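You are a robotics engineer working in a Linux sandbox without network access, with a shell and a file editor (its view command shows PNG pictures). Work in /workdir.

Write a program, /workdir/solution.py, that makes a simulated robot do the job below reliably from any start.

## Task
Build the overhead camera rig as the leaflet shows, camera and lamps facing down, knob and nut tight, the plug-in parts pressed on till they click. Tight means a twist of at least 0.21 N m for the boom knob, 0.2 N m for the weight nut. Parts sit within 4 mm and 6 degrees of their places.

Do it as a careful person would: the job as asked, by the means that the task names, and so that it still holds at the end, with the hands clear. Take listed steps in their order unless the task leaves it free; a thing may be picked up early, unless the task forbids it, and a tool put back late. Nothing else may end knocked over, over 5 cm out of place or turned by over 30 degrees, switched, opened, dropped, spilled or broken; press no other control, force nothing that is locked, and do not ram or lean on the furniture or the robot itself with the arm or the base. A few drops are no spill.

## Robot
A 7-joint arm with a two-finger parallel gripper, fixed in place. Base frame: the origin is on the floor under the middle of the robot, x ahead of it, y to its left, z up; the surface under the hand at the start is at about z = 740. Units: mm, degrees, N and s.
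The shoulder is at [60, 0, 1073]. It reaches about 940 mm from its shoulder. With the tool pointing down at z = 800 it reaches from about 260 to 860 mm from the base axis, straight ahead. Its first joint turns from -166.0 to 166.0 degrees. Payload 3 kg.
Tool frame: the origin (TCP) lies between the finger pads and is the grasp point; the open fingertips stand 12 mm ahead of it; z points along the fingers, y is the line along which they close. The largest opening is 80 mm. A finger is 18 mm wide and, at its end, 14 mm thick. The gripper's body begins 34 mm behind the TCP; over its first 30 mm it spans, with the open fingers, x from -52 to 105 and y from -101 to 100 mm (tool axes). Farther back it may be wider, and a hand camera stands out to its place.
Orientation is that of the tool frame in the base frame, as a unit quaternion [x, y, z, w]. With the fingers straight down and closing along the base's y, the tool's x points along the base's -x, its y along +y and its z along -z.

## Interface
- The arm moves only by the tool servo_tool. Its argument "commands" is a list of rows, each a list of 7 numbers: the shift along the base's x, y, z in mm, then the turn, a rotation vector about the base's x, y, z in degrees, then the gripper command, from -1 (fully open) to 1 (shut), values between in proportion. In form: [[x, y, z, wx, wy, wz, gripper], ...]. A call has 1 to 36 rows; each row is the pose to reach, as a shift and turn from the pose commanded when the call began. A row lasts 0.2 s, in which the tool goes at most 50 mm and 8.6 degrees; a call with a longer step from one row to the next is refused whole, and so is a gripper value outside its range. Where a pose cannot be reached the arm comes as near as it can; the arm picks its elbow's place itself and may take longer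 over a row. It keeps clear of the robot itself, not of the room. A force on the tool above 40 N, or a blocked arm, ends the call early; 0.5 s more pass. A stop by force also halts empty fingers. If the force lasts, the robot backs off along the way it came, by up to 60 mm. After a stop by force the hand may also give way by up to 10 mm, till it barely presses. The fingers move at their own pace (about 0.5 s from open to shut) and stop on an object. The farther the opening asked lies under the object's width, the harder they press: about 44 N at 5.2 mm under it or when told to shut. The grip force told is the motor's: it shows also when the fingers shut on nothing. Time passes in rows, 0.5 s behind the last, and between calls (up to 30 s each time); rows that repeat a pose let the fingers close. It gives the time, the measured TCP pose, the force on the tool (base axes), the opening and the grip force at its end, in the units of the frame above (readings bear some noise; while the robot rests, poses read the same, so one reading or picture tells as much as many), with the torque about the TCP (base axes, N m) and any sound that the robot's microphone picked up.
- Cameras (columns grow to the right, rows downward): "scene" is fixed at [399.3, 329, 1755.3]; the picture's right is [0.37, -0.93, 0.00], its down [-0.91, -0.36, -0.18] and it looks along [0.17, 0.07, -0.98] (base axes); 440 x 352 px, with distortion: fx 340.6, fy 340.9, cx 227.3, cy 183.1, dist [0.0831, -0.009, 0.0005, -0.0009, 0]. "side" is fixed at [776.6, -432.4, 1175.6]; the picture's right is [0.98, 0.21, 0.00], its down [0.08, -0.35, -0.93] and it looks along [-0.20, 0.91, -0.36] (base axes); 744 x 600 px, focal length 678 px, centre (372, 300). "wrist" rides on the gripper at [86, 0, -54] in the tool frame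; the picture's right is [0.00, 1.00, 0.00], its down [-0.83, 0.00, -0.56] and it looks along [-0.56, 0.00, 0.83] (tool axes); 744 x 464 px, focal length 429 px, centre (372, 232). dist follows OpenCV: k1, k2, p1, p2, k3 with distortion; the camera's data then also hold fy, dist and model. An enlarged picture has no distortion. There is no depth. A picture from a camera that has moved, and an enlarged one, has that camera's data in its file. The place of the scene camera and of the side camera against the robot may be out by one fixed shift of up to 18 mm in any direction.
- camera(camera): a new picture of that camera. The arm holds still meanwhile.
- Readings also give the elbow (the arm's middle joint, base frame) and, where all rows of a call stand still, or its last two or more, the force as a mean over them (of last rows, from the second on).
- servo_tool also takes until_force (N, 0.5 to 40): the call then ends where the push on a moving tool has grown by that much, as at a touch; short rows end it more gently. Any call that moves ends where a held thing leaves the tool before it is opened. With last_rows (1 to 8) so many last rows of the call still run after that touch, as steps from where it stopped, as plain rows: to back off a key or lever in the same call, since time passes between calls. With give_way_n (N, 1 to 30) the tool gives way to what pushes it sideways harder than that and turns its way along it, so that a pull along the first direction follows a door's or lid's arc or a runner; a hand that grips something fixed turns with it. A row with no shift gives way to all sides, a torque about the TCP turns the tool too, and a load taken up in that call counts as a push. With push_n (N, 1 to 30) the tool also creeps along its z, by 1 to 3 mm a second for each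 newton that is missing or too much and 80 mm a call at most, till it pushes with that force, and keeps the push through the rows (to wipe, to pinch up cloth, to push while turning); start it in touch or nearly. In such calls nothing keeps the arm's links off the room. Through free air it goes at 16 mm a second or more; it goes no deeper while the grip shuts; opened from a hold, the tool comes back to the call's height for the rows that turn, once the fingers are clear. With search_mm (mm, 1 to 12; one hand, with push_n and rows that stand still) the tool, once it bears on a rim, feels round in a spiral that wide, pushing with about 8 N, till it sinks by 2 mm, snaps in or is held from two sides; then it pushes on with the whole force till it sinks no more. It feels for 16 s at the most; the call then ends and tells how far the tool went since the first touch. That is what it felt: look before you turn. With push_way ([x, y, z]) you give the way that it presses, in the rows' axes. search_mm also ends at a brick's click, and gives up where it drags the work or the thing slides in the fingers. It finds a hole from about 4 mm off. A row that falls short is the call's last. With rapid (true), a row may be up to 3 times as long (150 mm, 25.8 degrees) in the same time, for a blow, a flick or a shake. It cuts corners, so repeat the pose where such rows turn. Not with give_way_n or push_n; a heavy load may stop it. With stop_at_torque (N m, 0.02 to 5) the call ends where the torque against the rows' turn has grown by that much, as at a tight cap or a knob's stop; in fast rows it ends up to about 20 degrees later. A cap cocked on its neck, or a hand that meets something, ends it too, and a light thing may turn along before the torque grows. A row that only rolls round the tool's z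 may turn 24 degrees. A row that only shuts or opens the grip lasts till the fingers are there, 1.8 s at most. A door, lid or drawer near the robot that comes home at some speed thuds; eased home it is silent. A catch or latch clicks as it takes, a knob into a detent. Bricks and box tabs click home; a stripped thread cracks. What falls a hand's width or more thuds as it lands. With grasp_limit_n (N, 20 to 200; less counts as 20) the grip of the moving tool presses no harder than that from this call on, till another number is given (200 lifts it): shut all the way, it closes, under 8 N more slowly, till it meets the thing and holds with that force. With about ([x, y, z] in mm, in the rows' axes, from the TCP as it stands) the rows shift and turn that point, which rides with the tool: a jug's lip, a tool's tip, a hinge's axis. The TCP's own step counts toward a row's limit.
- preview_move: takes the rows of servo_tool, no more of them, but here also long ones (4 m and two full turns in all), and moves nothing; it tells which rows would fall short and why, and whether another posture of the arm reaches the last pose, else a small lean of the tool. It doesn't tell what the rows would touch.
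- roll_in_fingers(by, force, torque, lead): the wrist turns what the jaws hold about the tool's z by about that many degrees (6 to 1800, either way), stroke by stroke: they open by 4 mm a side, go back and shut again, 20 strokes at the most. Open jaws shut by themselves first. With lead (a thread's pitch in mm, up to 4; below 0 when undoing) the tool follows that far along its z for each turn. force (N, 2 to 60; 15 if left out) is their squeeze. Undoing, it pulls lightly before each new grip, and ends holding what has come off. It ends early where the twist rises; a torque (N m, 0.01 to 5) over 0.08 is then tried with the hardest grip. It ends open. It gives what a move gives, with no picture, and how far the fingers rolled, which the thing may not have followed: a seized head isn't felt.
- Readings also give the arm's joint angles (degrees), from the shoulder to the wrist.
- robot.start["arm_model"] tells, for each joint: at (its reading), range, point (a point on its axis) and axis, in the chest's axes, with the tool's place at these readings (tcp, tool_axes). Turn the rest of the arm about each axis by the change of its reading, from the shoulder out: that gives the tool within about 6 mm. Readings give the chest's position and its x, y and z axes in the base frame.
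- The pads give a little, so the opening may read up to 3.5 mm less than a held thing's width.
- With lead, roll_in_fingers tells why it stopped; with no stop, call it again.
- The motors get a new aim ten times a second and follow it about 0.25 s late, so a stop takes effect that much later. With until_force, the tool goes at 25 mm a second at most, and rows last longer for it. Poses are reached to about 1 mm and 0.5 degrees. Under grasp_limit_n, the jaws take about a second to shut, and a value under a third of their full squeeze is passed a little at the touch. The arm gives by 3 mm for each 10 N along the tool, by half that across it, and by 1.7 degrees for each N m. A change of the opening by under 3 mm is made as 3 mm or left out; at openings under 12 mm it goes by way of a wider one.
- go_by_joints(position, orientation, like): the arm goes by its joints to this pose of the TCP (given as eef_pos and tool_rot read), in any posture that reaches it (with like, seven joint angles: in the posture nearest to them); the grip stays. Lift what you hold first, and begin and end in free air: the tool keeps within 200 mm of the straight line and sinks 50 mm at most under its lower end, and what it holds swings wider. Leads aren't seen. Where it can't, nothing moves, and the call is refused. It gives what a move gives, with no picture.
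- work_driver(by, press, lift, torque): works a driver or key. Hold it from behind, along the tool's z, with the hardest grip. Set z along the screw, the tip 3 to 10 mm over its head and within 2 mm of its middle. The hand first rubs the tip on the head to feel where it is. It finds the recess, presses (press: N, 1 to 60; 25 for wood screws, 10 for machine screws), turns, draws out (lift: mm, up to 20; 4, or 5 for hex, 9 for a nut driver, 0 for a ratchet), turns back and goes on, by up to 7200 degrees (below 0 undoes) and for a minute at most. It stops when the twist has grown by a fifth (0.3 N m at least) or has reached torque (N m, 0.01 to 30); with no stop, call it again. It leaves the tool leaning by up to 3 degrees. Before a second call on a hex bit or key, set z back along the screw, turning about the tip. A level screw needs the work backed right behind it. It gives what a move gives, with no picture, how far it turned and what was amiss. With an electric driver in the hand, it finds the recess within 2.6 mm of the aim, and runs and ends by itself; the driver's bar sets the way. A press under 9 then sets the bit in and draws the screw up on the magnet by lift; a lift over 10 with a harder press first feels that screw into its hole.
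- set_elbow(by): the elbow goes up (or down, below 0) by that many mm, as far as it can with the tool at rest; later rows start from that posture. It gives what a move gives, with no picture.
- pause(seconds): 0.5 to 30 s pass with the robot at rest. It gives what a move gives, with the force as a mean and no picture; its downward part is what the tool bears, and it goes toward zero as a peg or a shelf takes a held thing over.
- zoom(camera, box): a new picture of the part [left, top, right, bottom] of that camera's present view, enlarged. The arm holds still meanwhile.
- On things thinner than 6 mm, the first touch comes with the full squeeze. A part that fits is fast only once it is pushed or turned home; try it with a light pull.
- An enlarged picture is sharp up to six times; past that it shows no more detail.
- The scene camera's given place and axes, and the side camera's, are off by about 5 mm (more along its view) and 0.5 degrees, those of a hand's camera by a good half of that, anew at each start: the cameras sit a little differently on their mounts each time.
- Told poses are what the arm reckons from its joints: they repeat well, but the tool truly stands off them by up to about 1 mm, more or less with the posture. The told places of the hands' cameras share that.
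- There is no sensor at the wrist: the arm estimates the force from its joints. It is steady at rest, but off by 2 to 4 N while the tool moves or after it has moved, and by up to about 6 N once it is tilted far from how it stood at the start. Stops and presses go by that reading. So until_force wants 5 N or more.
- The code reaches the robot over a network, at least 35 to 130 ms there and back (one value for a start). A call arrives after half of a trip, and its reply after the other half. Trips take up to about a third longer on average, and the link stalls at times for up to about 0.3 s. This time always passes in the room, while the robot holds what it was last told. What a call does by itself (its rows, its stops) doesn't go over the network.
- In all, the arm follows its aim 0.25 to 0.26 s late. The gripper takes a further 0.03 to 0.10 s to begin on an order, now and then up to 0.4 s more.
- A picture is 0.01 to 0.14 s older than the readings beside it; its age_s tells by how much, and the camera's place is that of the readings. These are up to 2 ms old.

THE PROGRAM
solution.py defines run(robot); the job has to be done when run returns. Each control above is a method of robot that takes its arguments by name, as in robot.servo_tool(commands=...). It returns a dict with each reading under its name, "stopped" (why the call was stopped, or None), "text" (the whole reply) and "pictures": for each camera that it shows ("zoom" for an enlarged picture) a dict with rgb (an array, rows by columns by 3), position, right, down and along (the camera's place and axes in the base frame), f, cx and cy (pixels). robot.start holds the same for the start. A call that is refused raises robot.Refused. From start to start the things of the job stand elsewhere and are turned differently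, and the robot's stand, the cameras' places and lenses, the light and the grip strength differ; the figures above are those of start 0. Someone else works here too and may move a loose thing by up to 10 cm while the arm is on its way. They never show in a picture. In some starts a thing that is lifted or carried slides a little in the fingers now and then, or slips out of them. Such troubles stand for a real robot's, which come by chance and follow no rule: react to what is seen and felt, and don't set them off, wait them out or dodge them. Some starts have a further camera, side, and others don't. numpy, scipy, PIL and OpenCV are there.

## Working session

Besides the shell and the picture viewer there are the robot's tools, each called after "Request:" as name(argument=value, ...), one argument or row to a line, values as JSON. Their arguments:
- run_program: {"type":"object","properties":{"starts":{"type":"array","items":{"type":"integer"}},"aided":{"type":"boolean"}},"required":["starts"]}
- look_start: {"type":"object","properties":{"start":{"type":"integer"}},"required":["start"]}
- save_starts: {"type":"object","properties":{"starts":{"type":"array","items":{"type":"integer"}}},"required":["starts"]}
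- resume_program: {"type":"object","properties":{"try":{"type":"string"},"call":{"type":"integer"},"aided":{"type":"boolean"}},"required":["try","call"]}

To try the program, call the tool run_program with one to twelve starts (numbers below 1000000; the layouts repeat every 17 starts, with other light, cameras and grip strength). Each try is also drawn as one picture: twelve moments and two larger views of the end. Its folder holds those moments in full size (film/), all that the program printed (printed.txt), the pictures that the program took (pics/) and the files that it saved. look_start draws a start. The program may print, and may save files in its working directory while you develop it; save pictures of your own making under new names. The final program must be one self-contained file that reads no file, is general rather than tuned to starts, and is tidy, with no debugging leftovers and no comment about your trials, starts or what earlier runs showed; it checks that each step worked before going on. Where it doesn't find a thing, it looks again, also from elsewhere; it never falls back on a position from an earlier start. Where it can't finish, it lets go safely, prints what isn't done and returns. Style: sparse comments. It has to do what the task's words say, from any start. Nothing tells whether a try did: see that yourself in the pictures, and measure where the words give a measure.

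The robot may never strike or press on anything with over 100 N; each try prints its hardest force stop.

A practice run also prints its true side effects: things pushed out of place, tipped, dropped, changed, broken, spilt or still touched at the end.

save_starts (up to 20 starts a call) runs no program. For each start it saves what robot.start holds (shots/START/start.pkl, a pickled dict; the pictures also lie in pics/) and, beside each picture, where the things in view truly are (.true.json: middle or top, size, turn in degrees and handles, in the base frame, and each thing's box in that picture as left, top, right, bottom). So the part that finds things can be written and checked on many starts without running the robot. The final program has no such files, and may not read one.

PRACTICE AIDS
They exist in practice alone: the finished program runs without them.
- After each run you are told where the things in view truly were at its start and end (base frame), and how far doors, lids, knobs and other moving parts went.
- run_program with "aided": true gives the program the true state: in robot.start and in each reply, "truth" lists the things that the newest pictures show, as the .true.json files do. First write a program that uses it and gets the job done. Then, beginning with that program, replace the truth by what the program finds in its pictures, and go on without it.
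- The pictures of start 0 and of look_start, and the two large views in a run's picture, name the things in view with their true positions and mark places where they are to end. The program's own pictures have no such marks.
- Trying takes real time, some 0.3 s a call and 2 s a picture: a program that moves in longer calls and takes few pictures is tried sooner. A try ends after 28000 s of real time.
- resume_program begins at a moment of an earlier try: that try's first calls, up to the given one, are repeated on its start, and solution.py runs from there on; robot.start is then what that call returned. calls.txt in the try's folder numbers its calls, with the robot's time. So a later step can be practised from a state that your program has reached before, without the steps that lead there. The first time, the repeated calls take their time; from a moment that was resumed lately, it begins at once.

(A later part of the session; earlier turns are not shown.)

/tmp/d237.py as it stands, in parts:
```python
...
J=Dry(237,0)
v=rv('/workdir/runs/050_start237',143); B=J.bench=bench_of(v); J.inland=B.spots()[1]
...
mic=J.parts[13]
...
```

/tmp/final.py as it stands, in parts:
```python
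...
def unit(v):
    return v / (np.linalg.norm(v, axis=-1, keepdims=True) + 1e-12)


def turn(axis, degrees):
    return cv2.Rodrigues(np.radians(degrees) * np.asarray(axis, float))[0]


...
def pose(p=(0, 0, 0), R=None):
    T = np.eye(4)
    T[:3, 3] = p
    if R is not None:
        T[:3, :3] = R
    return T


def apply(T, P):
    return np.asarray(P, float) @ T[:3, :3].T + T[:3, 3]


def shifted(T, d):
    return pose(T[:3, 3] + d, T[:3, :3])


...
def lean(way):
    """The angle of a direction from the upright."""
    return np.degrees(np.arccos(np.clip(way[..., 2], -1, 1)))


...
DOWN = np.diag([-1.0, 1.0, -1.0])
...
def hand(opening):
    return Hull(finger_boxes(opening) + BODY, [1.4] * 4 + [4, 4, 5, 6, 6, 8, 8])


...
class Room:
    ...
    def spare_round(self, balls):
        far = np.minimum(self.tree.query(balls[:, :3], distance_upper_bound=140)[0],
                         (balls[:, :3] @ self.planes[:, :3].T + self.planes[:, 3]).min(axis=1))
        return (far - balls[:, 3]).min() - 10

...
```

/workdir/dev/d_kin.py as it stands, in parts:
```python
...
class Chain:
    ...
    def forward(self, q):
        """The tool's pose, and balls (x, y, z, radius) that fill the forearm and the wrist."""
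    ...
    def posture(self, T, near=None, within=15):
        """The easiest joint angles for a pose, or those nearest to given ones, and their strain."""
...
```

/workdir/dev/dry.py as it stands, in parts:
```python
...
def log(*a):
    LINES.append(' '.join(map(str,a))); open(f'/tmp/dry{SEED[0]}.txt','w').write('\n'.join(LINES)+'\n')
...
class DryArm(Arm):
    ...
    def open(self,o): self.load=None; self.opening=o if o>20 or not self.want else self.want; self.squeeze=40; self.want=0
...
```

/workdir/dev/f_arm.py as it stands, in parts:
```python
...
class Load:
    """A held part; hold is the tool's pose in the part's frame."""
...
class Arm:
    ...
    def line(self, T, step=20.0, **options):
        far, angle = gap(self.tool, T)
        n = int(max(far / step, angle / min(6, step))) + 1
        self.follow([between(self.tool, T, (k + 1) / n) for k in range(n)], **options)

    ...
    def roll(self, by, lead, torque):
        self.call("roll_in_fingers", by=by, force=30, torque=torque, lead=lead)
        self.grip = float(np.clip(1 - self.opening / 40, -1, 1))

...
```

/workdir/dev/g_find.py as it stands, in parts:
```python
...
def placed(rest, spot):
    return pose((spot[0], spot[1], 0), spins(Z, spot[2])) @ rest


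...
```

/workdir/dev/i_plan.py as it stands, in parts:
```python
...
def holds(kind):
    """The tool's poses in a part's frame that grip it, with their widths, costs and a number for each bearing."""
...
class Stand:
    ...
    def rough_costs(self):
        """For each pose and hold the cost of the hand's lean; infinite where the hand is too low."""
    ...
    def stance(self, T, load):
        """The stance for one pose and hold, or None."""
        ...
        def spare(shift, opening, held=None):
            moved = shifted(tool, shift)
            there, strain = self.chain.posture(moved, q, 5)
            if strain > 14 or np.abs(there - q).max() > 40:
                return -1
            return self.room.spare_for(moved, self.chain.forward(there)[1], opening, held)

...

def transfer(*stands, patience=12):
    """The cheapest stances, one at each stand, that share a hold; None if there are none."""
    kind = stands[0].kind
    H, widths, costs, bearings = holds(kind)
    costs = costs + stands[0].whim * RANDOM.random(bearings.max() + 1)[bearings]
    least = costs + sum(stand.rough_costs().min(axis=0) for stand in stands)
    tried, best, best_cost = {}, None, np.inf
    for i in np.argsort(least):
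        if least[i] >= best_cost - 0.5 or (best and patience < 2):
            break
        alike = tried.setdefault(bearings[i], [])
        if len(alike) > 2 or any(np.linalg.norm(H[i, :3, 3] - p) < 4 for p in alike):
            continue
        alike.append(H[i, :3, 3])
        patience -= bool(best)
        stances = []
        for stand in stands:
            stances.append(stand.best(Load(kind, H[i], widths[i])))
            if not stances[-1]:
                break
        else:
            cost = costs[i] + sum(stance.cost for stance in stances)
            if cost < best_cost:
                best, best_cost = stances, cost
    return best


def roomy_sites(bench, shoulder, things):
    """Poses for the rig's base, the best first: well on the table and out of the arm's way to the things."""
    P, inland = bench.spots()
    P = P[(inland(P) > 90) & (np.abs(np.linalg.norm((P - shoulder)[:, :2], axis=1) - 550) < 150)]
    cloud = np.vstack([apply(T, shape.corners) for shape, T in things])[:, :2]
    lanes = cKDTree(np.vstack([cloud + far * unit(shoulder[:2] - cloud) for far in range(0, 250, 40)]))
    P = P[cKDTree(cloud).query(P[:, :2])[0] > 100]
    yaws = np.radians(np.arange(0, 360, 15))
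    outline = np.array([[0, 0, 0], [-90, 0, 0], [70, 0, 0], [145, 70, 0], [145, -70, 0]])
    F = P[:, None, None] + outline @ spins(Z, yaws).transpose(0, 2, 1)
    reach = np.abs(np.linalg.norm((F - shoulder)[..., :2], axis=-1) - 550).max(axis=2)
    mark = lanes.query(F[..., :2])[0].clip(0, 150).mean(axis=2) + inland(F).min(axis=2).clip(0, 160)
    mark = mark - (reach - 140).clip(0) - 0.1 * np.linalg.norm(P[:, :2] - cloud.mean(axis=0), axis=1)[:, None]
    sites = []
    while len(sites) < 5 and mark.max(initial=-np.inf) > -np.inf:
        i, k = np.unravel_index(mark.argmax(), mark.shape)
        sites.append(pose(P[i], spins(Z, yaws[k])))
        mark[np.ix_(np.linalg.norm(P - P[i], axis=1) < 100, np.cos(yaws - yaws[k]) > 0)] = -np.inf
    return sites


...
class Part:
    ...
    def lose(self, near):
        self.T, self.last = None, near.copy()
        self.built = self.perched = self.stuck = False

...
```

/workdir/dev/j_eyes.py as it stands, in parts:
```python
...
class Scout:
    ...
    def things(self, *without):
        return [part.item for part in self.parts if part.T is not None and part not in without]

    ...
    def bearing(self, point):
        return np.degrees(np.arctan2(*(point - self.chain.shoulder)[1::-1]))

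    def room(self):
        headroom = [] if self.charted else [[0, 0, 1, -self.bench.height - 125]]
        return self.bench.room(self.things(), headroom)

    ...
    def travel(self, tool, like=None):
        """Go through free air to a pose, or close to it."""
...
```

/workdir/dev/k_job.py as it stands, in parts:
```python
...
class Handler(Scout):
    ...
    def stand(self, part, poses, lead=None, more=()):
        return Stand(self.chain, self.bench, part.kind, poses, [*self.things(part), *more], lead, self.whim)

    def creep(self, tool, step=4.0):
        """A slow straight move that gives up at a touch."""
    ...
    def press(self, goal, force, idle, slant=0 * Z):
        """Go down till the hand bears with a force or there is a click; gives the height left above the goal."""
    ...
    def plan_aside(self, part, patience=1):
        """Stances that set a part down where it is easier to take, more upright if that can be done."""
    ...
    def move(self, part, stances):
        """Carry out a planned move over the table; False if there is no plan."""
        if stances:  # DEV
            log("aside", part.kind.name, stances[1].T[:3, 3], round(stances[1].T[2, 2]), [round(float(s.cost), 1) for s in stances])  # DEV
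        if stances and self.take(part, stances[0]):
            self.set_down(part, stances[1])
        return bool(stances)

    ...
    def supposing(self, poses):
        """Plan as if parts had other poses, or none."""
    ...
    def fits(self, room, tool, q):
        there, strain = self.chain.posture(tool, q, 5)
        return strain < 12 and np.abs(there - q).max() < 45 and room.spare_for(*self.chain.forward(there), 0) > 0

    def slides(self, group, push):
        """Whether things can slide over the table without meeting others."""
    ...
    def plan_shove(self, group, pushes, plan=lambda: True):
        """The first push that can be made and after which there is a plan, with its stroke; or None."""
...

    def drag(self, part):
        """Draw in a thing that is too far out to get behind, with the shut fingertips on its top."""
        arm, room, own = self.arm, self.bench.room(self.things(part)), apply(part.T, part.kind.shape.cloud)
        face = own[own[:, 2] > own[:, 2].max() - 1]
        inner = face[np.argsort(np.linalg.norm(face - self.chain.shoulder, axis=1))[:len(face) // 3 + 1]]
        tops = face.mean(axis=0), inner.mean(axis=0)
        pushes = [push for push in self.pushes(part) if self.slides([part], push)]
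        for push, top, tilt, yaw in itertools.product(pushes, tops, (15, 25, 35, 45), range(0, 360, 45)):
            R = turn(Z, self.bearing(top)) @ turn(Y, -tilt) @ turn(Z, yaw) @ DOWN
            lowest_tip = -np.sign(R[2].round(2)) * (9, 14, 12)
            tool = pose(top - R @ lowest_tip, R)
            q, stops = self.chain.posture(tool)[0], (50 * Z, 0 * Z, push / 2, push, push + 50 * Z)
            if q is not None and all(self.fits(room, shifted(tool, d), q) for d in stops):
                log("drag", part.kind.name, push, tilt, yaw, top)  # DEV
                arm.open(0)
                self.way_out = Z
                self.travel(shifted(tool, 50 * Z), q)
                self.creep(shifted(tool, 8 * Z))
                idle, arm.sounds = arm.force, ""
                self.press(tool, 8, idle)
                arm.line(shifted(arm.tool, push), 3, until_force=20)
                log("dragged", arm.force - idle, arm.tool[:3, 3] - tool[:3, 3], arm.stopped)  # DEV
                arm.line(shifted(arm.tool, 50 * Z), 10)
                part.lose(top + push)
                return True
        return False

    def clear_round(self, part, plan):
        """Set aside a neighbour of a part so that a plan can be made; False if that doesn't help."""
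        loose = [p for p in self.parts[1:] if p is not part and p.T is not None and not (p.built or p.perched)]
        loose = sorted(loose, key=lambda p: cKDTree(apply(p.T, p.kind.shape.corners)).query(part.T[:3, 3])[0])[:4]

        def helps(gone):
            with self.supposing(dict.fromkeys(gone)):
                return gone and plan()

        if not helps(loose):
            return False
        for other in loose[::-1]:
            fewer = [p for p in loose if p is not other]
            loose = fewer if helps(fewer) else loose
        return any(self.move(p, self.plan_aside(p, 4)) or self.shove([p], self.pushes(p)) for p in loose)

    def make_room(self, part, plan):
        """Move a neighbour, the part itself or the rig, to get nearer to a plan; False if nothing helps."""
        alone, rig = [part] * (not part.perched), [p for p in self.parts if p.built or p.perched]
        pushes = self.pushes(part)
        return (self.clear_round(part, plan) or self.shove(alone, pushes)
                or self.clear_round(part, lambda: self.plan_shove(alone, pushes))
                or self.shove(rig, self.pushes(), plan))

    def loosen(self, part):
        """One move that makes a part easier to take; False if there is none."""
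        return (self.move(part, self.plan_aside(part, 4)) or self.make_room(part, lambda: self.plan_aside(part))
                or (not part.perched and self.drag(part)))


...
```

```bash
cd /workdir && cat > /tmp/d237e.py <<'E'
src=open('/tmp/d237.py').read().split('for yaw in range')[0]; exec(src)
for p in J.parts[:13]: p.built=True
J.parts[12].T=J.parts[12].seat
rig=[p for p in J.parts if p.built]
foot=B.boards[1][1]
bulk=[b.copy() for b in B.bulk]
H,W,C,Bn=holds(mic.kind); print(len(H),(W==48).sum())
for yaw in (135,120,150,105,165,90,180):
    T=placed(shifted(rest,740*Z),(758,546,np.radians(yaw))); m=apply(T,mic.kind.shape.middle); T=shifted(T,(758-m[0],546-m[1],0)); mic.T=T
    board,U=B.boards[0]; d=-apply(inv(U),apply(T,mic.kind.shape.cloud))[:,1].max(); mic.T=T=shifted(T,d*foot[:3,1])
    for extra in (4,1):
        B.bulk=[np.c_[b[:,:3],np.where(b[:,2]<790,extra,4)] for b in bulk]
        with J.supposing({p:shifted(p.T,(-400,200,0)) for p in rig}):
            t=time.time(); S=J.stand(mic,[mic.T]); rc=S.rough_costs(); ok=[]; n=0
            for k,U in enumerate(S.poses):
                for i in np.flatnonzero(rc[k]<np.inf):
                    tool=U@H[i]
                    if tool[:2,2]@foot[:2,1]<.5: continue
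                    if S.room.spare(hand(int(W[i])+8),tool)>-.05:
                        n+=1; s=S.stance(U,Load(mic.kind,H[i],W[i]))
                        if s: ok.append((round(C[i]+s.cost,1),W[i],round(lean(-tool[:3,2])),H[i][:3,3]))
                        elif n<4: q,st=J.chain.posture(tool); print('   no',W[i],round(lean(-tool[:3,2])),round(st),q is not None and round(S.room.spare_round(J.chain.forward(q)[1])))
                    if len(ok)>5: break
            print(yaw,extra,len(S.poses),n,sorted(ok,key=lambda o:o[0])[:2],round(time.time()-t,1),flush=True)
E
timeout 570 python3 /tmp/d237e.py 2>&1 | tail -n +7; grep -n "def alike" -A10 dev/c_parts.py; cat dev/d_kin.py
```

```text
22618 13048
   no 48 45 21 36
   no 48 45 18 35
   no 48 45 16 34
135 4 24 183 [(np.float64(18.8), np.int64(48), 45, array([ 4., 14., 24.])), (np.float64(18.8), np.int64(48), 45, array([14., -4., 24.]))] 0.5
Traceback (most recent call last):
  File "/tmp/d237e.py", line 22, in <module>
    elif n<4: q,st=J.chain.posture(tool); print('   no',W[i],round(lean(-tool[:3,2])),round(st),q is not None and round(S.room.spare_round(J.chain.forward(q)[1])))
                                                                                      ~~~~~^^^^
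OverflowError: cannot convert float infinity to integer
60:    def alike(self, step=15):
61-        return [pose(R=turn(Z, a)) for a in np.arange(0, 360, 360 / self.symmetry if self.symmetry else step)]
62-
63-
64-UP, SIDE, FLANK, OVER = (Z, 0), (Y, 90), (X, 90), (X, 180)
65-AXIS = (0, 0)
66-
67-BASE = Kind("base", Shape(
68-    Rod(130, (0, 15.7), "black"), Rod((130, 122.2), (15.7, 20), "black", rims=(1,)),
69-    Block(18, 18, (20, 40.6), "steel"), step=2.5),
70-    4, "black", [UP], [(1, 18, (-8, 8), (22, 40))])


UPPER, FORE, PALM = np.array([[82.5, 0, 316], [-82.5, 0, 384], [-88, 0, 207]])
FORE_BALLS = np.array([[0, 75, 0, 58], [0, 85, -80, 45], [0, 45, -160, 55], [0, 0, -240, 65], [0, 0, -350, 90]])
PALM_BALLS = np.array([[0, -25, 0, 60], [-45, -10, 0, 60], [-88, 0, 0, 58], [-88, 0, 60, 50]])
DOWN = np.diag([-1.0, 1.0, -1.0])


class Chain:
    """The arm's kinematics."""

    def __init__(self, start):
        model = start["arm_model"]
        self.shoulder = np.add(start["chest position"], model["point"][0])
        self.low, self.high = np.array(model["range"], float).T

    def forward(self, q):
        """The tool's pose, and balls (x, y, z, radius) that fill the forearm and the wrist."""
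        r = [turn(axis, a) for axis, a in zip((Z, Y, Z, Y, Z, Y, Z), q)]
        upper = r[0] @ r[1] @ r[2]
        fore = upper @ r[3] @ r[4]
        palm = fore @ r[5]
        wrist = self.shoulder + upper @ (UPPER + r[3] @ FORE)
        balls = np.vstack([FORE_BALLS[:, :3] @ fore.T, PALM_BALLS[:, :3] @ palm.T]) + wrist
        return pose(wrist + palm @ PALM, palm @ r[6]), np.c_[balls, np.r_[FORE_BALLS[:, 3], PALM_BALLS[:, 3]]]

    def solutions(self, T):
        q7 = np.radians(np.arange(self.low[6] + 1, self.high[6], 2.5))
        palm = T[:3, :3] @ spins(Z, -q7)
        wrist = T[:3, 3] - self.shoulder - palm @ PALM
        a, b = np.linalg.norm(UPPER), np.linalg.norm(FORE)
        bend = (np.sum(wrist ** 2, axis=1) - a * a - b * b) / (2 * a * b)
        ok = np.abs(bend) < 1
        q7, palm, wrist = q7[ok], palm[ok], wrist[ok]
        q4 = np.arccos(bend[ok]) + np.arccos(UPPER @ FORE / (a * b))
        s4, s6 = spins(Y, -q4) @ UPPER + FORE, np.einsum("nij,ni->nj", palm, wrist)
        rise = s4[:, 2] / np.hypot(s6[:, 0], s6[:, 2])
        out = []
        for sign in (-1, 1):
            q6 = sign * np.arccos(rise.clip(-1, 1)) - np.arctan2(s6[:, 0], s6[:, 2])
            s5 = np.einsum("nij,nj->ni", spins(Y, q6), s6)
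            q5 = np.arctan2(s4[:, 1], s4[:, 0]) - np.arctan2(s5[:, 1], s5[:, 0])
            upper = palm @ spins(Y, -q6) @ spins(Z, -q5) @ spins(Y, -q4)
            for s in (-1, 1):
                q1 = np.arctan2(s * upper[:, 1, 2], s * upper[:, 0, 2])
                q3 = np.arctan2(s * upper[:, 2, 1], -s * upper[:, 2, 0])
                q = np.c_[q1, s * np.arccos(upper[:, 2, 2].clip(-1, 1)), q3, q4, q5, q6, q7]
                out.append(q[np.abs(rise) < 1])
        q = (np.degrees(np.vstack(out)) - self.low) % 360 + self.low
        return q[np.all(q < self.high, axis=1)]

    def strain(self, q):
        """How awkward postures are; above 10 they are too near a limit."""
        room = np.minimum(q - self.low, self.high - q)
        room[..., 3] = np.minimum(1.6 * room[..., 3], q[..., 3] - 27)
        twisted = (q[..., 2] / 45) ** 2 + (q[..., 2] / 60) ** 4 + (q[..., 4] / 70) ** 2
        return np.sum((1 - room / 35).clip(0) ** 3, axis=-1) * 25 + twisted + ((-q[..., 1] - 35).clip(0) / 8) ** 2

    def posture(self, T, near=None, within=15):
        """The easiest joint angles for a pose, or those nearest to given ones, and their strain."""
        q = self.solutions(T)
        if not len(q):
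            return None, np.inf
        strain = self.strain(q)
        best = np.argmin(strain if near is None else strain + np.sum((q - near) ** 2, axis=1) / within ** 2)
        return q[best], strain[best]

    def postures(self, T):
        """Workable postures for a pose, with the elbow in different places, the easiest first."""
        q = self.solutions(T)
        strain = self.strain(q) if len(q) else np.zeros(0)
        while len(q) and strain.min() < 11:
            best = q[strain.argmin()]
            yield best, strain.min()
            strain[np.abs(q[:, 6] - best[6]) < 14] = np.inf
```

```bash
cd /workdir && cat > /tmp/d237f.py <<'E'
src=open('/tmp/d237.py').read().split('for yaw in range')[0]; exec(src)
for p in J.parts[:13]: p.built=True
J.parts[12].T=J.parts[12].seat
rig=[p for p in J.parts if p.built]
foot=B.boards[1][1]
import inspect
s=open('/workdir/dev/i_plan.py').read(); s=s[s.index('def transfer'):s.index('def roomy_sites')]
exec(s.replace('def transfer(*stands, patience=12)','def transfer2(*stands, patience=12, N=3, D=4)').replace('len(alike) > 2','len(alike) >= N').replace('p) < 4','p) < D'))
mount=v.mount
views=[]
for n in (692,695):
    j=json.load(open(f'/workdir/runs/049_start237/pics/{n}_wrist.json')) if 'json' in globals() else None
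for yaw in (135,120,150,105,165,90,180,300,330):
    T=placed(shifted(rest,740*Z),(758,546,np.radians(yaw))); m=apply(T,mic.kind.shape.middle); T=shifted(T,(758-m[0],546-m[1],0)); mic.T=T
    board,U=B.boards[0]; d=-apply(inv(U),apply(T,mic.kind.shape.cloud))[:,1].max(); mic.T=T=shifted(T,d*foot[:3,1])
    for N,D in ((10,3),(30,2),(100,1)):
        with J.supposing({p:shifted(p.T,(-400,200,0)) for p in rig}):
            t=time.time(); r=transfer2(J.stand(mic,[mic.T]),patience=1,N=N,D=D)
            print(yaw,round(d),N,r and (r[0].load.width,r[0].load.hold[:3,3],round(lean(-r[0].tool[:3,2])),r[0].lift,round(r[0].cost,1)),round(time.time()-t,1),flush=True)
E
timeout 570 python3 /tmp/d237f.py 2>&1 | tail -n +7; cat dev/j_eyes.py
```

```text
135 7 10 None 1.3
135 7 30 None 3.7
135 7 100 (np.int64(48), array([-14.,   4.,  24.]), 45, 50, np.float64(9.9)) 9.7
120 5 10 None 1.2
120 5 30 None 3.6
120 5 100 None 11.9
150 2 10 None 1.1
150 2 30 None 3.5
150 2 100 None 11.7
105 1 10 None 1.1
105 1 30 None 3.4
105 1 100 None 11.5
165 -3 10 None 1.0
165 -3 30 None 3.3
165 -3 100 None 11.2
90 -3 10 None 1.0
90 -3 30 None 3.3
90 -3 100 None 11.0
180 -6 10 None 1.0
180 -6 30 None 3.3
180 -6 100 None 10.9
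300 2 10 None 1.1
300 2 30 (np.int64(48), array([ 1., 13., 24.]), 45, 20, np.float64(8.7)) 2.8
300 2 100 (np.int64(48), array([14.,  0., 24.]), 45, 50, np.float64(8.6)) 4.5
330 5 10 None 1.1
330 5 30 None 3.5
330 5 100 None 11.6


TABLE = 740.0
# The share of a model's edges that the pictures must bear out.
AGREE = 0.42
# Turn from the middle, distance and outward lean of the hand for looking over the table.
NEAR_ROW, FAR_ROW = [(-18, 400, -12), (18, 400, -12)], [(20, 520, 5), (0, 520, 5), (-20, 520, 5)]
FURTHER_ROWS = [[(-42, 500, 0), (-40, 380, -20), (0, 370, -28)], [(40, 380, -20), (42, 500, 0), (8, 620, -15)]]


class Scout:
    """Moves the arm about and keeps track of where things are."""

    def __init__(self, robot):
        self.arm, self.parts = Arm(robot), parts_list()
        self.chain, self.base = self.arm.chain, self.parts[0]
        self.charted, self.trail, self.mirages = False, [], []
        scene = camera_of(robot.start["pictures"]["scene"])
        self.bench = Bench(TABLE, scene[:3, 3] + scene[:3, 2] * (TABLE - scene[2, 3]) / scene[2, 2])

    def things(self, *without):
        return [part.item for part in self.parts if part.T is not None and part not in without]

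    def rig(self, *without):
        return [part.item for part in self.parts if part.built and part not in without]

    def bearing(self, point):
        return np.degrees(np.arctan2(*(point - self.chain.shoulder)[1::-1]))

    def room(self):
        headroom = [] if self.charted else [[0, 0, 1, -self.bench.height - 125]]
        return self.bench.room(self.things(), headroom)

    def look(self):
        view = self.arm.look()
        if self.arm.load:
            view.blinds.append((self.arm.load.kind.shape, view.tool @ inv(self.arm.load.hold)))
        return view

    def travel(self, tool, like=None):
        """Go through free air to a pose, or close to it."""
        arm = self.arm
        goal, strain = self.chain.posture(tool, like, 5)
        way = strain < 20 and find_way(self.chain, self.room(), [arm.q, goal], arm.opening, arm.load, self.trail)
        if not way:
            raise NoWay("there is no free way for the arm")
        self.trail = [arm.q, *(q for q, _ in way)]
        for start, (end, speed) in zip(self.trail, way):
            steps = np.linspace(start, end, int(np.abs(end - start)[:3].max()) // 45 + 2)
            for leg in zip(steps, steps[1:]):
                arm.swing(*leg, speed)
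        if max(gap(arm.tool, tool)) > 1.5:
            log("travel off", np.round(gap(arm.tool, tool), 1), arm.q, goal)  # DEV
            arm.line(tool)

    def look_from(self, tools, like=None):
        """Views from those of the poses that the arm gets to."""
        views = []
        for tool in tools:
            try:
                self.travel(tool, like)
            except NoWay:
                continue
            views.append(self.look())
        return views

    def overlook(self, stations, middle):
        tools = []
        if not self.arm.load:
            self.arm.open(0)
        for swing, far, outward in stations:
            R = turn(Z, self.bearing(middle) + swing)
            height = 410 + (self.arm.load.kind.shape.radius if self.arm.load else 0)
            spot = np.r_[self.chain.shoulder[:2], self.bench.height + height] + far * R[:, 0]
            tools.append(pose(spot, R @ turn(Y, -outward) @ DOWN))
        return self.look_from(tools)

    def circle(self, point, angles, distances=(230, 290, 360)):
        """Views of a point from several sides, each given by a turn and an outward lean of the hand."""
        room, tools = self.room(), []
        for swing, outward in angles:
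            for share, far in itertools.product((1, 0.6), distances):
                R = turn(Z, self.bearing(point) + swing * share) @ turn(Y, -outward) @ DOWN
                tool = pose(point - R @ apply(self.arm.mount, far * Z), R)
                q, strain = self.chain.posture(tool)
                if strain < 8 and room.spare_for(*self.chain.forward(q), self.arm.opening, self.arm.load) > 12:
                    tools.append(tool)
                    break
        return self.look_from(tools)

    def identify(self, kind, views, tumbled=False):
        """Give the parts of a kind whose places are unknown the best sightings in the views."""
        bench, wanted = self.bench, [part for part in self.parts if part.kind is kind and part.T is None]
        others, rests, found = self.things() + bench.boards, kind.rests if tumbled else kind.rests[:1], []
        for k, rest in enumerate(rests if wanted else ()):
            rest = shifted(rest, bench.height * Z)
            seen = sight(kind, [rest], views, others, bench.centre, len(wanted) + (6 if tumbled else 2))
            if tumbled and self.base.T is not None:
                around = [item for item in others if item[0] is not BASE.shape]
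                raised = sight(kind, [shifted(rest, 20 * Z)], views, around, bench.centre, 3, "black")
                seen += [(m, T) for m, T in raised if gap(T @ pose(kind.shape.middle), self.base.T)[0] < 75]
            found += [(mark - 0.03 * (k > 0) - self.doubt(apply(T, kind.shape.middle)), T) for mark, T in seen]
        log("identify", kind.name, sorted((round(m, 2) for m, T in found), reverse=True)[:5])  # DEV
        for mark, T in sorted(found, key=lambda f: -f[0]):
            inner = kind.shape.middle + 0.35 * (kind.shape.cloud - kind.shape.middle)
            taken = any(shape.depth(apply(inv(U) @ T, inner)).max() > 0 for shape, U in self.things())
            if wanted and mark > (0.32 if tumbled else 0.38) and not taken:
                part = wanted.pop(0)
                part.T, part.missing = T, False

    def doubt(self, spot):
        """What speaks against a sighting: the table was never bare there, or a close look found nothing."""
        refuted = any(np.linalg.norm(spot - mirage) < 20 for mirage in self.mirages)
        return 0.2 * refuted + 0.15 * (self.charted and not self.bench.bare[self.bench.cell(spot)])

    def survey(self):
        """Find the leaflet and the parts, and learn how the camera sits on the hand."""
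        arm, bench, views, leaflet = self.arm, self.bench, [], None
        arm.line(shifted(arm.tool, max(bench.height + 410 - arm.tool[2, 3], 0) * Z), 40)
        for stations in (NEAR_ROW + FAR_ROW, *FURTHER_ROWS):
            views += self.overlook(stations, bench.centre)
            if not bench.boards and (leaflet := find_leaflet(views[2:], bench.height)):
                bench.add_leaflet(*leaflet)
            self.base.T = self.sight_base(views)
            if leaflet and self.base.T is not None:
                break
        else:
            raise Trouble("the leaflet or the base is not to be seen")
        close = self.circle(apply(self.base.T, 20 * Z), [(-75, -10), (0, -30), (0, 8), (75, -10)])
        self.calibrate(views, close, 2.0)
        for kind in (BOOM, THICK, CAMERA, KNOB, BATTERY, WINDSHIELD, WEIGHT, LAMP, NUT, MICROPHONE, THIN):
            self.identify(kind, views)
        bench.chart(views, self.things())
        for part in self.parts:
            if part.T is None and not part.missing:
                with contextlib.suppress(Trouble):
                    self.search(part)
        self.charted, rise = True, 0
        with contextlib.suppress(Trouble):
            rise = self.touch_table() - bench.height
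        bench.height += rise
        for part in self.parts:
            part.T = None if part.T is None else shifted(part.T, rise * Z)
        self.calibrate(views, close, 0.3)

    def calibrate(self, views, close, doubt):
        for _ in range(3):
            self.base.T = polish(BASE, self.base.T, close or views, [], (3, 1.5, 0.7), range(0, 90, 10))[1]
            self.arm.mount = calibrated(self.arm.mount, self.base.T, views + close, self.bench.height, doubt)
            for view in views + close:
                view.remount(self.arm.mount)

    def touch_table(self):
        """The table's height as the fingertips feel it."""
        arm = self.arm
        for spot in parking_spots(self.bench, self.chain.shoulder, self.things(), CAMERA, self.base.T[:3, 3]):
            tool = pose(spot + 12 * Z, turn(Z, self.bearing(spot)) @ DOWN)
            q = self.chain.posture(tool)[0]
            if q is not None and self.room().spare_for(shifted(tool, 8 * Z), self.chain.forward(q)[1], 0) > 5:
                self.travel(shifted(tool, 25 * Z))
                arm.line(shifted(tool, 7 * Z), 5)
                arm.line(shifted(tool, -8 * Z), 0.6, until_force=6)
                height, touched = arm.tool[2, 3] - 12, arm.stopped
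                log("table", height, arm.force, touched)  # DEV
                arm.line(shifted(tool, 40 * Z))
                if touched and abs(height - self.bench.height) < 5:
                    return height
        return self.bench.height

    def search(self, part):
        """Look round a part's last place, then over the whole table, till it is seen."""
        views = []
        for stations in (None, NEAR_ROW + FAR_ROW, *FURTHER_ROWS):
            if stations:
                views += self.overlook(stations, self.bench.centre)
            elif part.last is not None:
                spot = np.r_[part.last[:2], self.bench.height]
                views += self.circle(spot, [(-60, -5), (0, -25), (60, -5)], (330, 400, 470))
            if views:
                if self.base.built and self.track(views, 16) < AGREE and stations:
                    self.find_rig(views)
                self.refresh(views)
                self.spot(views)
            if part.T is not None:
                return
        for other in self.parts:
            other.missing = other.T is None

    def spot(self, views):
        """Pick out the lost parts in the views, and check each sighting from close by."""
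        for _ in range(3):
            lost = [part for part in self.parts if part.T is None]
            for kind in dict.fromkeys(part.kind for part in lost):
                self.identify(kind, views, tumbled=True)
            if all([self.study(part) for part in lost if part.T is not None]):
                return

    def study(self, part):
        """See from close by how a part lies that may have tumbled; False if it isn't there."""
        shape, near = part.kind.shape, 110 + 1.5 * part.kind.shape.radius
        middle = apply(part.T, shape.middle)
        views = self.circle(middle, [(-65, 5), (0, 5), (65, 5)], near + np.r_[0, 50, 120, 200])
        if len(views) > 1 and part is not self.base:
            T, edge = attitude(part.kind, part.T, views, self.things(part))
            height = apply(T, shape.corners)[:, 2].min() - self.bench.height
            log("study", part.kind.name, round(edge, 2), T[2, :3], round(height, 1), apply(T, shape.middle))  # DEV
            part.T = shifted(T, -height * Z * (height < 2))
            if edge < 0.33:
                self.mirages.append(middle)
                part.lose(middle)
                return False
        part.T = part.oriented(part.T)
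        self.bench.claim(*part.item)
        return True

    def sight_base(self, views):
        """The base's pose on the table, or None; with the camera's place in doubt it may seem higher or lower."""
        bench, others = self.bench, [p.item for p in self.parts[1:] if p.T is not None and not p.built]
        rests = [shifted(BASE.rests[0], (bench.height + rise) * Z) for rise in (0, -6, 6)]
        found = sight(BASE, rests, views, others + bench.boards, bench.centre, 3)
        mark, T = max(found, key=lambda f: f[0], default=(0, None))
        log("identify base", sorted((round(float(m), 2) for m, T in found), reverse=True)[:5])  # DEV
        return shifted(T, (bench.height - T[2, 3]) * Z) if mark > 0.3 else None

    def find_rig(self, views):
        """Find the base anew, and with it all that is built on it."""
        if (T := self.sight_base(views)) is not None:
            self.shift_rig(nearest_alike(BASE, T, self.base.T) @ inv(self.base.T))
            self.bench.claim(*self.base.item)
        self.track(views, 40)

    def confirm_rig(self, views):
        if self.track(views) < AGREE + 0.1 and self.track(views, 16) < AGREE:
            self.find_rig(self.overlook(NEAR_ROW + FAR_ROW, self.bench.centre))
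            raise Trouble("the rig is not where it was")

    def shift_rig(self, D):
        for part in self.parts:
            if part.built or part.perched:
                part.T = D @ part.T

    def refresh(self, views, *without):
        """Forget the places of loose parts that should show in the views and don't."""
        for part in self.parts:
            if part.T is not None and not (part.built or part.perched) and part not in without:
                others, kind = self.things(part), part.kind
                shown = [v for v in views if v.sees(apply(part.T, kind.shape.corners), others).mean() > 0.85]
                if shown:
                    edge, T = polish(kind, part.T, shown, others, (2, 1))
                    paint = match(kind, T, uncovered(shown, others))
                    if edge * np.sqrt(paint) < 0.27 and edge < 0.7:
                        log("gone", kind.name, edge, paint)  # DEV
                        part.lose(part.T[:3, 3])

    def track(self, views, doubt=0):
        """Fit the rig, which may have turned by some degrees, to the views; gives the share of edges that agree."""
        fits = []
        for angle in range(-doubt, doubt + 1, 8) if self.rig() else ():
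            start = nudged(np.eye(4), np.r_[0, 0, 0, 0, 0, angle], self.base.T[:3, 3])
            sigmas = (6, 3, 1.5, 0.8) if doubt else (2.5, 1.2, 0.6)
            D, score = fit([(s, start @ T) for s, T in self.rig()], views, (3, 3, 0.5, 0.05, 0.05, 2), (), sigmas)
            fits.append((score - abs(angle) / 1000, D @ start))
        score, D = max(fits, key=lambda f: f[0], default=(0, None))
        log("track", round(score, 2), D is None or np.round(gap(D @ self.base.T, self.base.T), 1))  # DEV
        if score > AGREE:
            self.shift_rig(D)
        return score

    def examine(self, part, views):
        """Fit a part that is not built in to close views."""
        kind, others = part.kind, self.things(part)
        if part.perched:
            D, edge = fit([part.item], views, (2, 2, 2, 3, 3, 4), others, (2, 1, 0.5))
            T = D @ part.T
        else:
            lying = abs(part.T[2, 2]) < 0.7
            turns = [0] + [-10, 10] * bool(lying or kind.symmetry) + [180] * bool(lying and kind.shape.size[2] > 45)
            edge, T = polish(kind, part.T, views, others, (3, 1.5, 0.7, 0.4), turns)
        paint = match(kind, T, uncovered(views, others))
        log("examine", kind.name, round(edge, 2), round(paint, 2), np.round(gap(T, part.T), 1))  # DEV
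        if edge < (0.3 if paint > 0.3 else 0.6):
            part.lose(part.T[:3, 3])
            raise Trouble(f"the {kind.name} is not where it was")
        part.T = nearest_alike(kind, T, part.T)

    def gauge(self, views):
        """Measure how the held part sits in the fingers; False if the pictures leave it in doubt."""
        load = self.arm.load
        views = [view.at(np.eye(4)) for view in views]
        for view in views:
            del view.blinds[1:]
        shape, about = load.kind.shape, (np.zeros(3), 250)
        T = np.diag([1, min((self.arm.opening + 1) / shape.size[1], 1) if load.kind.soft else 1, 1, 1]) @ inv(load.hold)
        D, firm = fit([(shape, T)], views, (0.8, 0.4, 0.3, 0.3, 0.8, 0.6), (), (1, 0.5, 0.3), within=about)
        down = unit(-self.arm.tool[2, :3] * (1, 0, 1))
        best, axes = (firm + 0.06, D), np.c_[np.cross(Y, down), Y, down]
        for slide, swing in ((0, 0), (4, 0), (8, 0), (14, 0), (2, -9), (2, 9)):
            start = nudged(np.eye(4), np.r_[slide * down, 0, swing, 0], np.zeros(3))
            slack = (0.5, 0.3, 2, 0.5, 1, 1) if load.kind.soft else (3, 0.5, 3, 0.5, 6, 1)
            D, score = fit([(shape, start @ T)], views, slack, (), (2, 1, 0.5, 0.3), axes, about)
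            best = max(best, (score, D @ start), key=lambda b: b[0])
        log("gauge", round(firm, 2), round(best[0], 2), best[1][:3, 3], rotvec(best[1]))  # DEV
        if best[0] > AGREE + 0.08:
            load.hold = load.hold @ inv(best[1])
        elif best[0] < AGREE - 0.06 and not load.kind.soft:
            load.astray = True
            raise Trouble(f"the {load.kind.name} has turned in the fingers")
        return best[0] > AGREE + 0.08

    def lookouts(self, view, tool, q, point, target):
        """Two poses near the given one, turned the same, from which a target's edges near a point show well."""
        side, room, options = unit(tool[:3, 1] * (1, 1, 0)), self.room(), []
        for ahead, aside, up in itertools.product((-35, 0, 35), (-50, -25, 0, 25, 50), (8, 35)):
            T = shifted(tool, ahead * np.cross(side, Z) + aside * side + up * Z)
            there, strain = self.chain.posture(T, q, 5)
            if strain < 12 and room.spare_for(*self.chain.forward(there), self.arm.opening, self.arm.load) > 3:
                moved = view.at(T)
                P = moved.edges(*target.item, self.rig(target))[0]
                shown = np.exp(-np.sum((P - point) ** 2, axis=1) / 35 ** 2).sum()
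                options.append((shown / np.linalg.norm(moved.eye - point), unit(moved.eye - point), T))
        if not options:
            return [tool]
        first = max(options, key=lambda o: o[0])
        second = max(options, key=lambda o: o[0] * min(np.linalg.norm(o[1] - first[1]), 0.45))
        return sorted((first[2], second[2]), key=lambda T: gap(T, self.arm.tool)[0])
```

```bash
cd /workdir && cp dev/k_job.py /tmp/k_job_v4.py && cp dev/k_job.py dev/old_k_job_v4.txt && python3 - <<'E'
p='/workdir/dev/k_job.py'; s=open(p).read()
a=s.index('    def drag(self, part):'); b=s.index('    def clear_round(self, part, plan):')
new='''    def purchases(self, part, R):
        """Where a fingertip can draw a thing along: on its top, or over the far flank of one that would roll."""
        own = apply(part.T, part.kind.shape.cloud)
        if part.kind.symmetry or abs(part.T[2, 2]) > 0.7:
            face = own[own[:, 2] > own[:, 2].max() - 1]
            inner = face[np.argsort(np.linalg.norm(face - self.chain.shoulder, axis=1))[:len(face) // 3 + 1]]
            return [face.mean(axis=0), inner.mean(axis=0)]
        side = unit(np.cross(Z, R[:, 2]))
        across, rise = own @ side, own @ np.cross(R[:, 2], side)
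        hooks = []
        for at in across.min() + np.ptp(across) * np.array([0.5, 0.2, 0.8, 0, 1]):
            i = np.where(np.abs(across - at) < 14, rise, -np.inf).argmax()
            hooks.append(own[i] + (at - across[i]) * side + R[:, 2])
        return hooks

    def plan_drag(self, part):
        """A pull on a thing with the shut fingertips, their pose, their way out and the posture; or None."""
        room = self.bench.room(self.things(part))
        pushes = [push for push in self.pushes(part) if self.slides([part], push)]
        for swing, tilt, yaw in itertools.product((0, 20, -20), (15, 25, 35, 45, 55, 62), range(0, 360, 45)):
            R = turn(Z, self.bearing(part.T[:3, 3]) + swing) @ turn(Y, -tilt) @ turn(Z, yaw) @ DOWN
            lowest_tip, back = -np.sign(R[2].round(2)) * (9, 14, 12), 20 * Z - 35 * R[:, 2]
            for spot in self.purchases(part, R):
                tool = pose(spot - R @ lowest_tip, R)
                q = self.chain.posture(tool)[0] if room.spare(hand(0), tool) > 0 else None
                if q is not None and all(self.fits(room, shifted(tool, d), q) for d in (0 * Z, 8 * Z, back)):
                    for push in pushes:
                        if all(self.fits(room, shifted(tool, d), q) for d in (push / 2, push, push + back)):
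                            return push, tool, back, q
        return None

    def drag(self, part):
        """Draw in a thing that the hand can't get behind; False if that can't be done."""
        arm, planned = self.arm, self.plan_drag(part)
        if not planned:
            return False
        push, tool, back, q = planned
        log("drag", part.kind.name, push, round(lean(-tool[:3, 2])), tool[:3, 3])  # DEV
        arm.open(0)
        self.way_out = unit(back)
        self.travel(shifted(tool, back), q)
        self.creep(shifted(tool, 8 * Z))
        idle, arm.sounds = arm.force, ""
        self.press(tool, 8, idle)
        arm.line(shifted(arm.tool, push), 3, until_force=20)
        log("dragged", arm.force - idle, arm.tool[:3, 3] - tool[:3, 3], arm.stopped)  # DEV
        part.lose(arm.tool[:3, 3])
        arm.line(shifted(arm.tool, back), 10)
        return True

'''
s=s[:a]+new+s[b:]
s=s.replace('''        return (self.move(part, self.plan_aside(part, 4)) or self.make_room(part, lambda: self.plan_aside(part))
                or (not part.perched and self.drag(part)))
''','''        if self.move(part, self.plan_aside(part, 4)) or self.make_room(part, lambda: self.plan_aside(part)):
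            return True
        return not part.perched and (self.drag(part) or self.make_room(part, lambda: self.plan_drag(part)))
''')
open(p,'w').write(s)
E
cat > /tmp/d237g.py <<'E'
src=open('/tmp/d237.py').read().split('for yaw in range')[0]; exec(src)
for p in J.parts[:13]: p.built=True
J.parts[12].T=J.parts[12].seat
rig=[p for p in J.parts if p.built]
foot=B.boards[1][1]
def show(r): return r and (r[0],round(lean(-r[1][:3,2])),apply(inv(mic.T),r[1][:3,3]+12*r[1][:3,2]).round())
for yaw in (135,120,150,105,165,90,180,300,330):
    T=placed(shifted(rest,740*Z),(758,546,np.radians(yaw))); m=apply(T,mic.kind.shape.middle); T=shifted(T,(758-m[0],546-m[1],0)); mic.T=T
    board,U=B.boards[0]; d=-apply(inv(U),apply(T,mic.kind.shape.cloud))[:,1].max(); mic.T=T=shifted(T,d*foot[:3,1])
    with J.supposing({p:shifted(p.T,(-400,200,0)) for p in rig}):
        t=time.time(); print(yaw,'no rig',show(J.plan_drag(mic)),round(time.time()-t,1),flush=True)
    t=time.time(); r=J.plan_shove(rig,J.pushes(),lambda:J.plan_drag(mic)); print('    rig shove',r and r[0],round(time.time()-t,1),flush=True)
E
timeout 570 python3 /tmp/d237g.py 2>&1 | tail -n +7
```

```text
135 no rig None 0.4
    rig shove None 33.9
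120 no rig None 0.4
    rig shove None 33.0
150 no rig (array([-31., -33.,   0.]), 45, array([-12., -15.,  43.])) 0.1
    rig shove [139. -18.   0.] 30.7
105 no rig (array([-34., -29.,   0.]), 45, array([-12., -19.,   4.])) 0.1
    rig shove [-82. 114.   0.] 28.7
165 no rig (array([-33., -30.,   0.]), 45, array([-12., -21.,  34.])) 0.1
    rig shove [-79. 116.   0.] 26.1
90 no rig (array([ -8., -90.,   0.]), 45, array([ -9., -23.,  10.])) 0.1
    rig shove [115. -80.   0.] 26.5
180 no rig (array([ -8., -90.,   0.]), 55, array([-16., -16.,  29.])) 0.3
    rig shove [112. -84.   0.] 26.7
300 no rig None 0.4
    rig shove None 32.5
330 no rig None 0.4
    rig shove None 32.1
```

```bash
cd /workdir && python3 - <<'E'
p='/workdir/dev/k_job.py'; s=open(p).read()
s=s.replace('''        room = self.bench.room(self.things(part))
        pushes = [push for push in self.pushes(part) if self.slides([part], push)]
''','''        room = self.bench.room(self.things(part))
        room.extra = 0  # The thing may lie right at the leaflet's foot.
        pushes = [push for push in self.pushes(part) if self.slides([part], push)]
''')
open(p,'w').write(s)
E
timeout 570 python3 /tmp/d237g.py 2>&1 | tail -n +7; cat dev/f_arm.py
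```

```text
135 no rig None 0.4
    rig shove None 33.8
120 no rig None 0.4
    rig shove None 32.5
150 no rig (array([-31., -33.,   0.]), 45, array([-12., -15.,  43.])) 0.1
    rig shove [139. -18.   0.] 30.1
105 no rig (array([-34., -29.,   0.]), 45, array([-12., -19.,   4.])) 0.1
    rig shove [-82. 114.   0.] 27.5
165 no rig (array([-33., -30.,   0.]), 45, array([-12., -21.,  34.])) 0.1
    rig shove [-79. 116.   0.] 26.2
90 no rig (array([ -8., -90.,   0.]), 45, array([ -9., -23.,  10.])) 0.1
    rig shove [115. -80.   0.] 26.1
180 no rig (array([ -8., -90.,   0.]), 55, array([-16., -16.,  29.])) 0.3
    rig shove [112. -84.   0.] 25.8
300 no rig None 0.4
    rig shove None 30.3
330 no rig None 0.4
    rig shove None 29.5


class Trouble(Exception):
    """A step did not go as planned."""


class NoWay(Trouble):
    """A move was not begun."""


class NoPlan(Trouble):
    """No move is known that would help."""


@dataclasses.dataclass
class Load:
    """A held part; hold is the tool's pose in the part's frame."""

    kind: Kind
    hold: np.ndarray
    width: float
    astray: bool = False


def camera_of(picture):
    axes = np.c_[picture["right"], picture["down"], picture["along"]]
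    return pose(picture["position"], Rotation.from_matrix(axes).as_matrix())


class Arm:
    """The robot's controls, in absolute poses."""

    def __init__(self, robot):
        self.robot, self.chain, self.load, self.sounds = robot, Chain(robot.start), None, ""
        self.note(robot.start)
        self.grip = float(np.clip(1 - self.opening / 40, -1, 1))
        self.mount = inv(self.tool) @ camera_of(robot.start["pictures"]["wrist"])
        self.told_axes = self.mount[:3, :3]

    def note(self, reply):
        self.tool = pose(reply["eef_pos"], Rotation.from_quat(reply["tool_rot"]).as_matrix())
        self.q, self.opening, self.squeeze = np.array(reply["joint angles"]), reply["opening"], reply["finger_force"]
        self.force, self.stopped = np.array(reply.get("mean force", reply["contact_force"])), reply.get("stopped")
        self.sounds += str(reply.get("heard", ""))

    def call(self, control, **arguments):
        try:
            self.note(getattr(self.robot, control)(**arguments))
        except self.robot.Refused as refusal:
            raise NoWay(f"{control} was refused: {refusal}") from None
        if self.load and (self.opening < self.load.width - 9 or self.squeeze < 1):
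            name, self.load = self.load.kind.name, None
            raise Trouble(f"the {name} slipped out of the fingers")

    def shift(self, by=(0, 0, 0), rows=3, **options):
        self.call("servo_tool", commands=[[*map(float, by), 0, 0, 0, self.grip]] * rows, **options)

    def follow(self, poses, **options):
        """Go through the poses, one a row; only a call with options may be stopped."""
        while poses:
            turned = np.array([gap(self.tool, T)[1] for T in poses[:34]] + [180])
            count = max(1, np.argmax(turned > 150))
            now, poses = poses[:count], poses[count:]
            rows = [[*(T[:3, 3] - self.tool[:3, 3]), *rotvec(T @ inv(self.tool)), self.grip] for T in now]
            self.call("servo_tool", commands=np.array(rows + rows[-1:] * 2).tolist(), **options)
            if self.stopped and options:
                return
            if self.stopped:
                raise Trouble(f"the arm was stopped: {self.stopped}")

    def line(self, T, step=20.0, **options):
        far, angle = gap(self.tool, T)
        n = int(max(far / step, angle / min(6, step))) + 1
        self.follow([between(self.tool, T, (k + 1) / n) for k in range(n)], **options)

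    def reach(self, T, step=20.0):
        """A straight move that ends right on the pose."""
        for _ in range(3):
            self.line(T, step)
            far, angle = gap(self.tool, T)
            if far < 0.25 and angle < 0.3:
                return
        if far > 1.5 or angle > 1.5:
            raise Trouble("the arm does not reach its aim")

    def swing(self, start, end, speed):
        """Go along a straight line in the joints, starting and ending gently, and bring the elbow after."""
        for n in itertools.count(2):
            shares = np.arange(n + 1) / n
            shares = 0.4 * shares + 0.3 * (1 - np.cos(np.pi * shares))
            poses = [self.chain.forward(start + s * (end - start))[0] for s in shares]
            if np.all(np.array([gap(*pair) for pair in zip(poses, poses[1:])]) / speed < (42, 7.5)):
                break
        self.follow(poses[1:])
        if np.abs(self.q - end).max() > 10:
            place, turned = self.tool[:3, 3].tolist(), Rotation.from_matrix(self.tool[:3, :3]).as_quat().tolist()
            with contextlib.suppress(NoWay):
                self.call("go_by_joints", position=place, orientation=turned, like=end.tolist())
            if np.abs(self.q - end).max() > 10:  # DEV
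                log("elbow off", self.q.round(), end.round())  # DEV

    def open(self, opening):
        self.load, self.grip = None, float(np.clip(1 - opening / 40, -1, 1))
        if abs(self.opening - opening) > 1 or self.grip == 1:
            self.shift()

    def roll(self, by, lead, torque):
        self.call("roll_in_fingers", by=by, force=30, torque=torque, lead=lead)
        self.grip = float(np.clip(1 - self.opening / 40, -1, 1))

    def look(self):
        picture = self.robot.camera(camera="wrist")["pictures"]["wrist"]
        tool = pose(self.tool[:3, 3], camera_of(picture)[:3, :3] @ self.told_axes.T)
        return View(picture, tool, self.mount, [(fingers(round(self.opening)), tool)])
```

```bash
cd /workdir; cmp solution.py final_v4.py && echo "solution = v4"; cat > /tmp/d237h.py <<'E'
src=open('/tmp/d237.py').read().split('for yaw in range')[0]; exec(src)
for p in J.parts[:13]: p.built=True
J.parts[12].T=J.parts[12].seat
rig=[p for p in J.parts if p.built]
foot=B.boards[1][1]
for yaw in (135,120):
    T=placed(shifted(rest,740*Z),(758,546,np.radians(yaw))); m=apply(T,mic.kind.shape.middle); T=shifted(T,(758-m[0],546-m[1],0)); mic.T=T
    board,U=B.boards[0]; d=-apply(inv(U),apply(T,mic.kind.shape.cloud))[:,1].max(); mic.T=T=shifted(T,d*foot[:3,1])
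    with J.supposing({p:shifted(p.T,(-400,200,0)) for p in rig}):
        room=B.room(J.things(mic)); room.extra=0
        pushes=[p for p in J.pushes(mic) if J.slides([mic],p)]; print(yaw,len(pushes))
        for swing,tilt in itertools.product((0,20),(45,55,62)):
            R = turn(Z, J.bearing(mic.T[:3, 3]) + swing) @ turn(Y, -tilt) @ turn(Z, 180) @ DOWN
            lowest_tip, back = -np.sign(R[2].round(2)) * (9, 14, 12), 20 * Z - 35 * R[:, 2]
            out=[]
            for spot in J.purchases(mic,R):
                tool=pose(spot-R@lowest_tip,R); q,s=J.chain.posture(tool)
                out.append((round(float(room.spare(hand(0),tool)),1),q is not None and (round(s),round(room.spare_round(J.chain.forward(q)[1])),''.join('01'[bool(J.fits(room,shifted(tool,d),q))] for d in (0*Z,8*Z,back)))))
            print(' ',swing,tilt,out)
E
timeout 570 python3 /tmp/d237h.py 2>&1 | tail -n +7
```

```text
solution = v4
135 14
  0 45 [(-1.7, False), (-1.4, False), (-2.3, False), (-1.4, False), (-1.4, False)]
  0 55 [(1.4, False), (-1.4, False), (1.7, False), (-0.1, False), (-0.0, False)]
  0 62 [(3.1, False), (4.6, False), (3.4, False), (5.3, False), (1.8, False)]
  20 45 [(-1.4, False), (-2.4, False), (-1.4, False), (-3.0, False), (-1.3, False)]
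  20 55 [(-1.2, False), (1.5, False), (0.7, (52, 28, '001')), (1.1, False), (1.3, (39, 32, '001'))]
  20 62 [(5.0, (35, 25, '001')), (2.5, False), (5.3, (23, 35, '001')), (2.8, False), (2.2, (27, 28, '001'))]
120 14
  0 45 [(-1.4, False), (-0.5, False), (-1.4, False), (2.1, False), (-1.4, False)]
  0 55 [(1.0, False), (6.8, (21, 9, '001')), (-0.5, False), (9.1, (18, 9, '001')), (-1.4, False)]
  0 62 [(4.9, False), (4.9, False), (4.9, False), (4.9, False), (1.2, False)]
  20 45 [(-1.7, False), (-1.4, False), (-1.4, False), (-1.4, False), (-1.4, False)]
  20 55 [(-0.1, False), (-0.6, False), (-1.4, False), (1.6, False), (-0.9, False)]
  20 62 [(5.3, (32, 28, '001')), (1.2, False), (0.4, False), (2.5, False), (2.2, (36, 22, '001'))]
```

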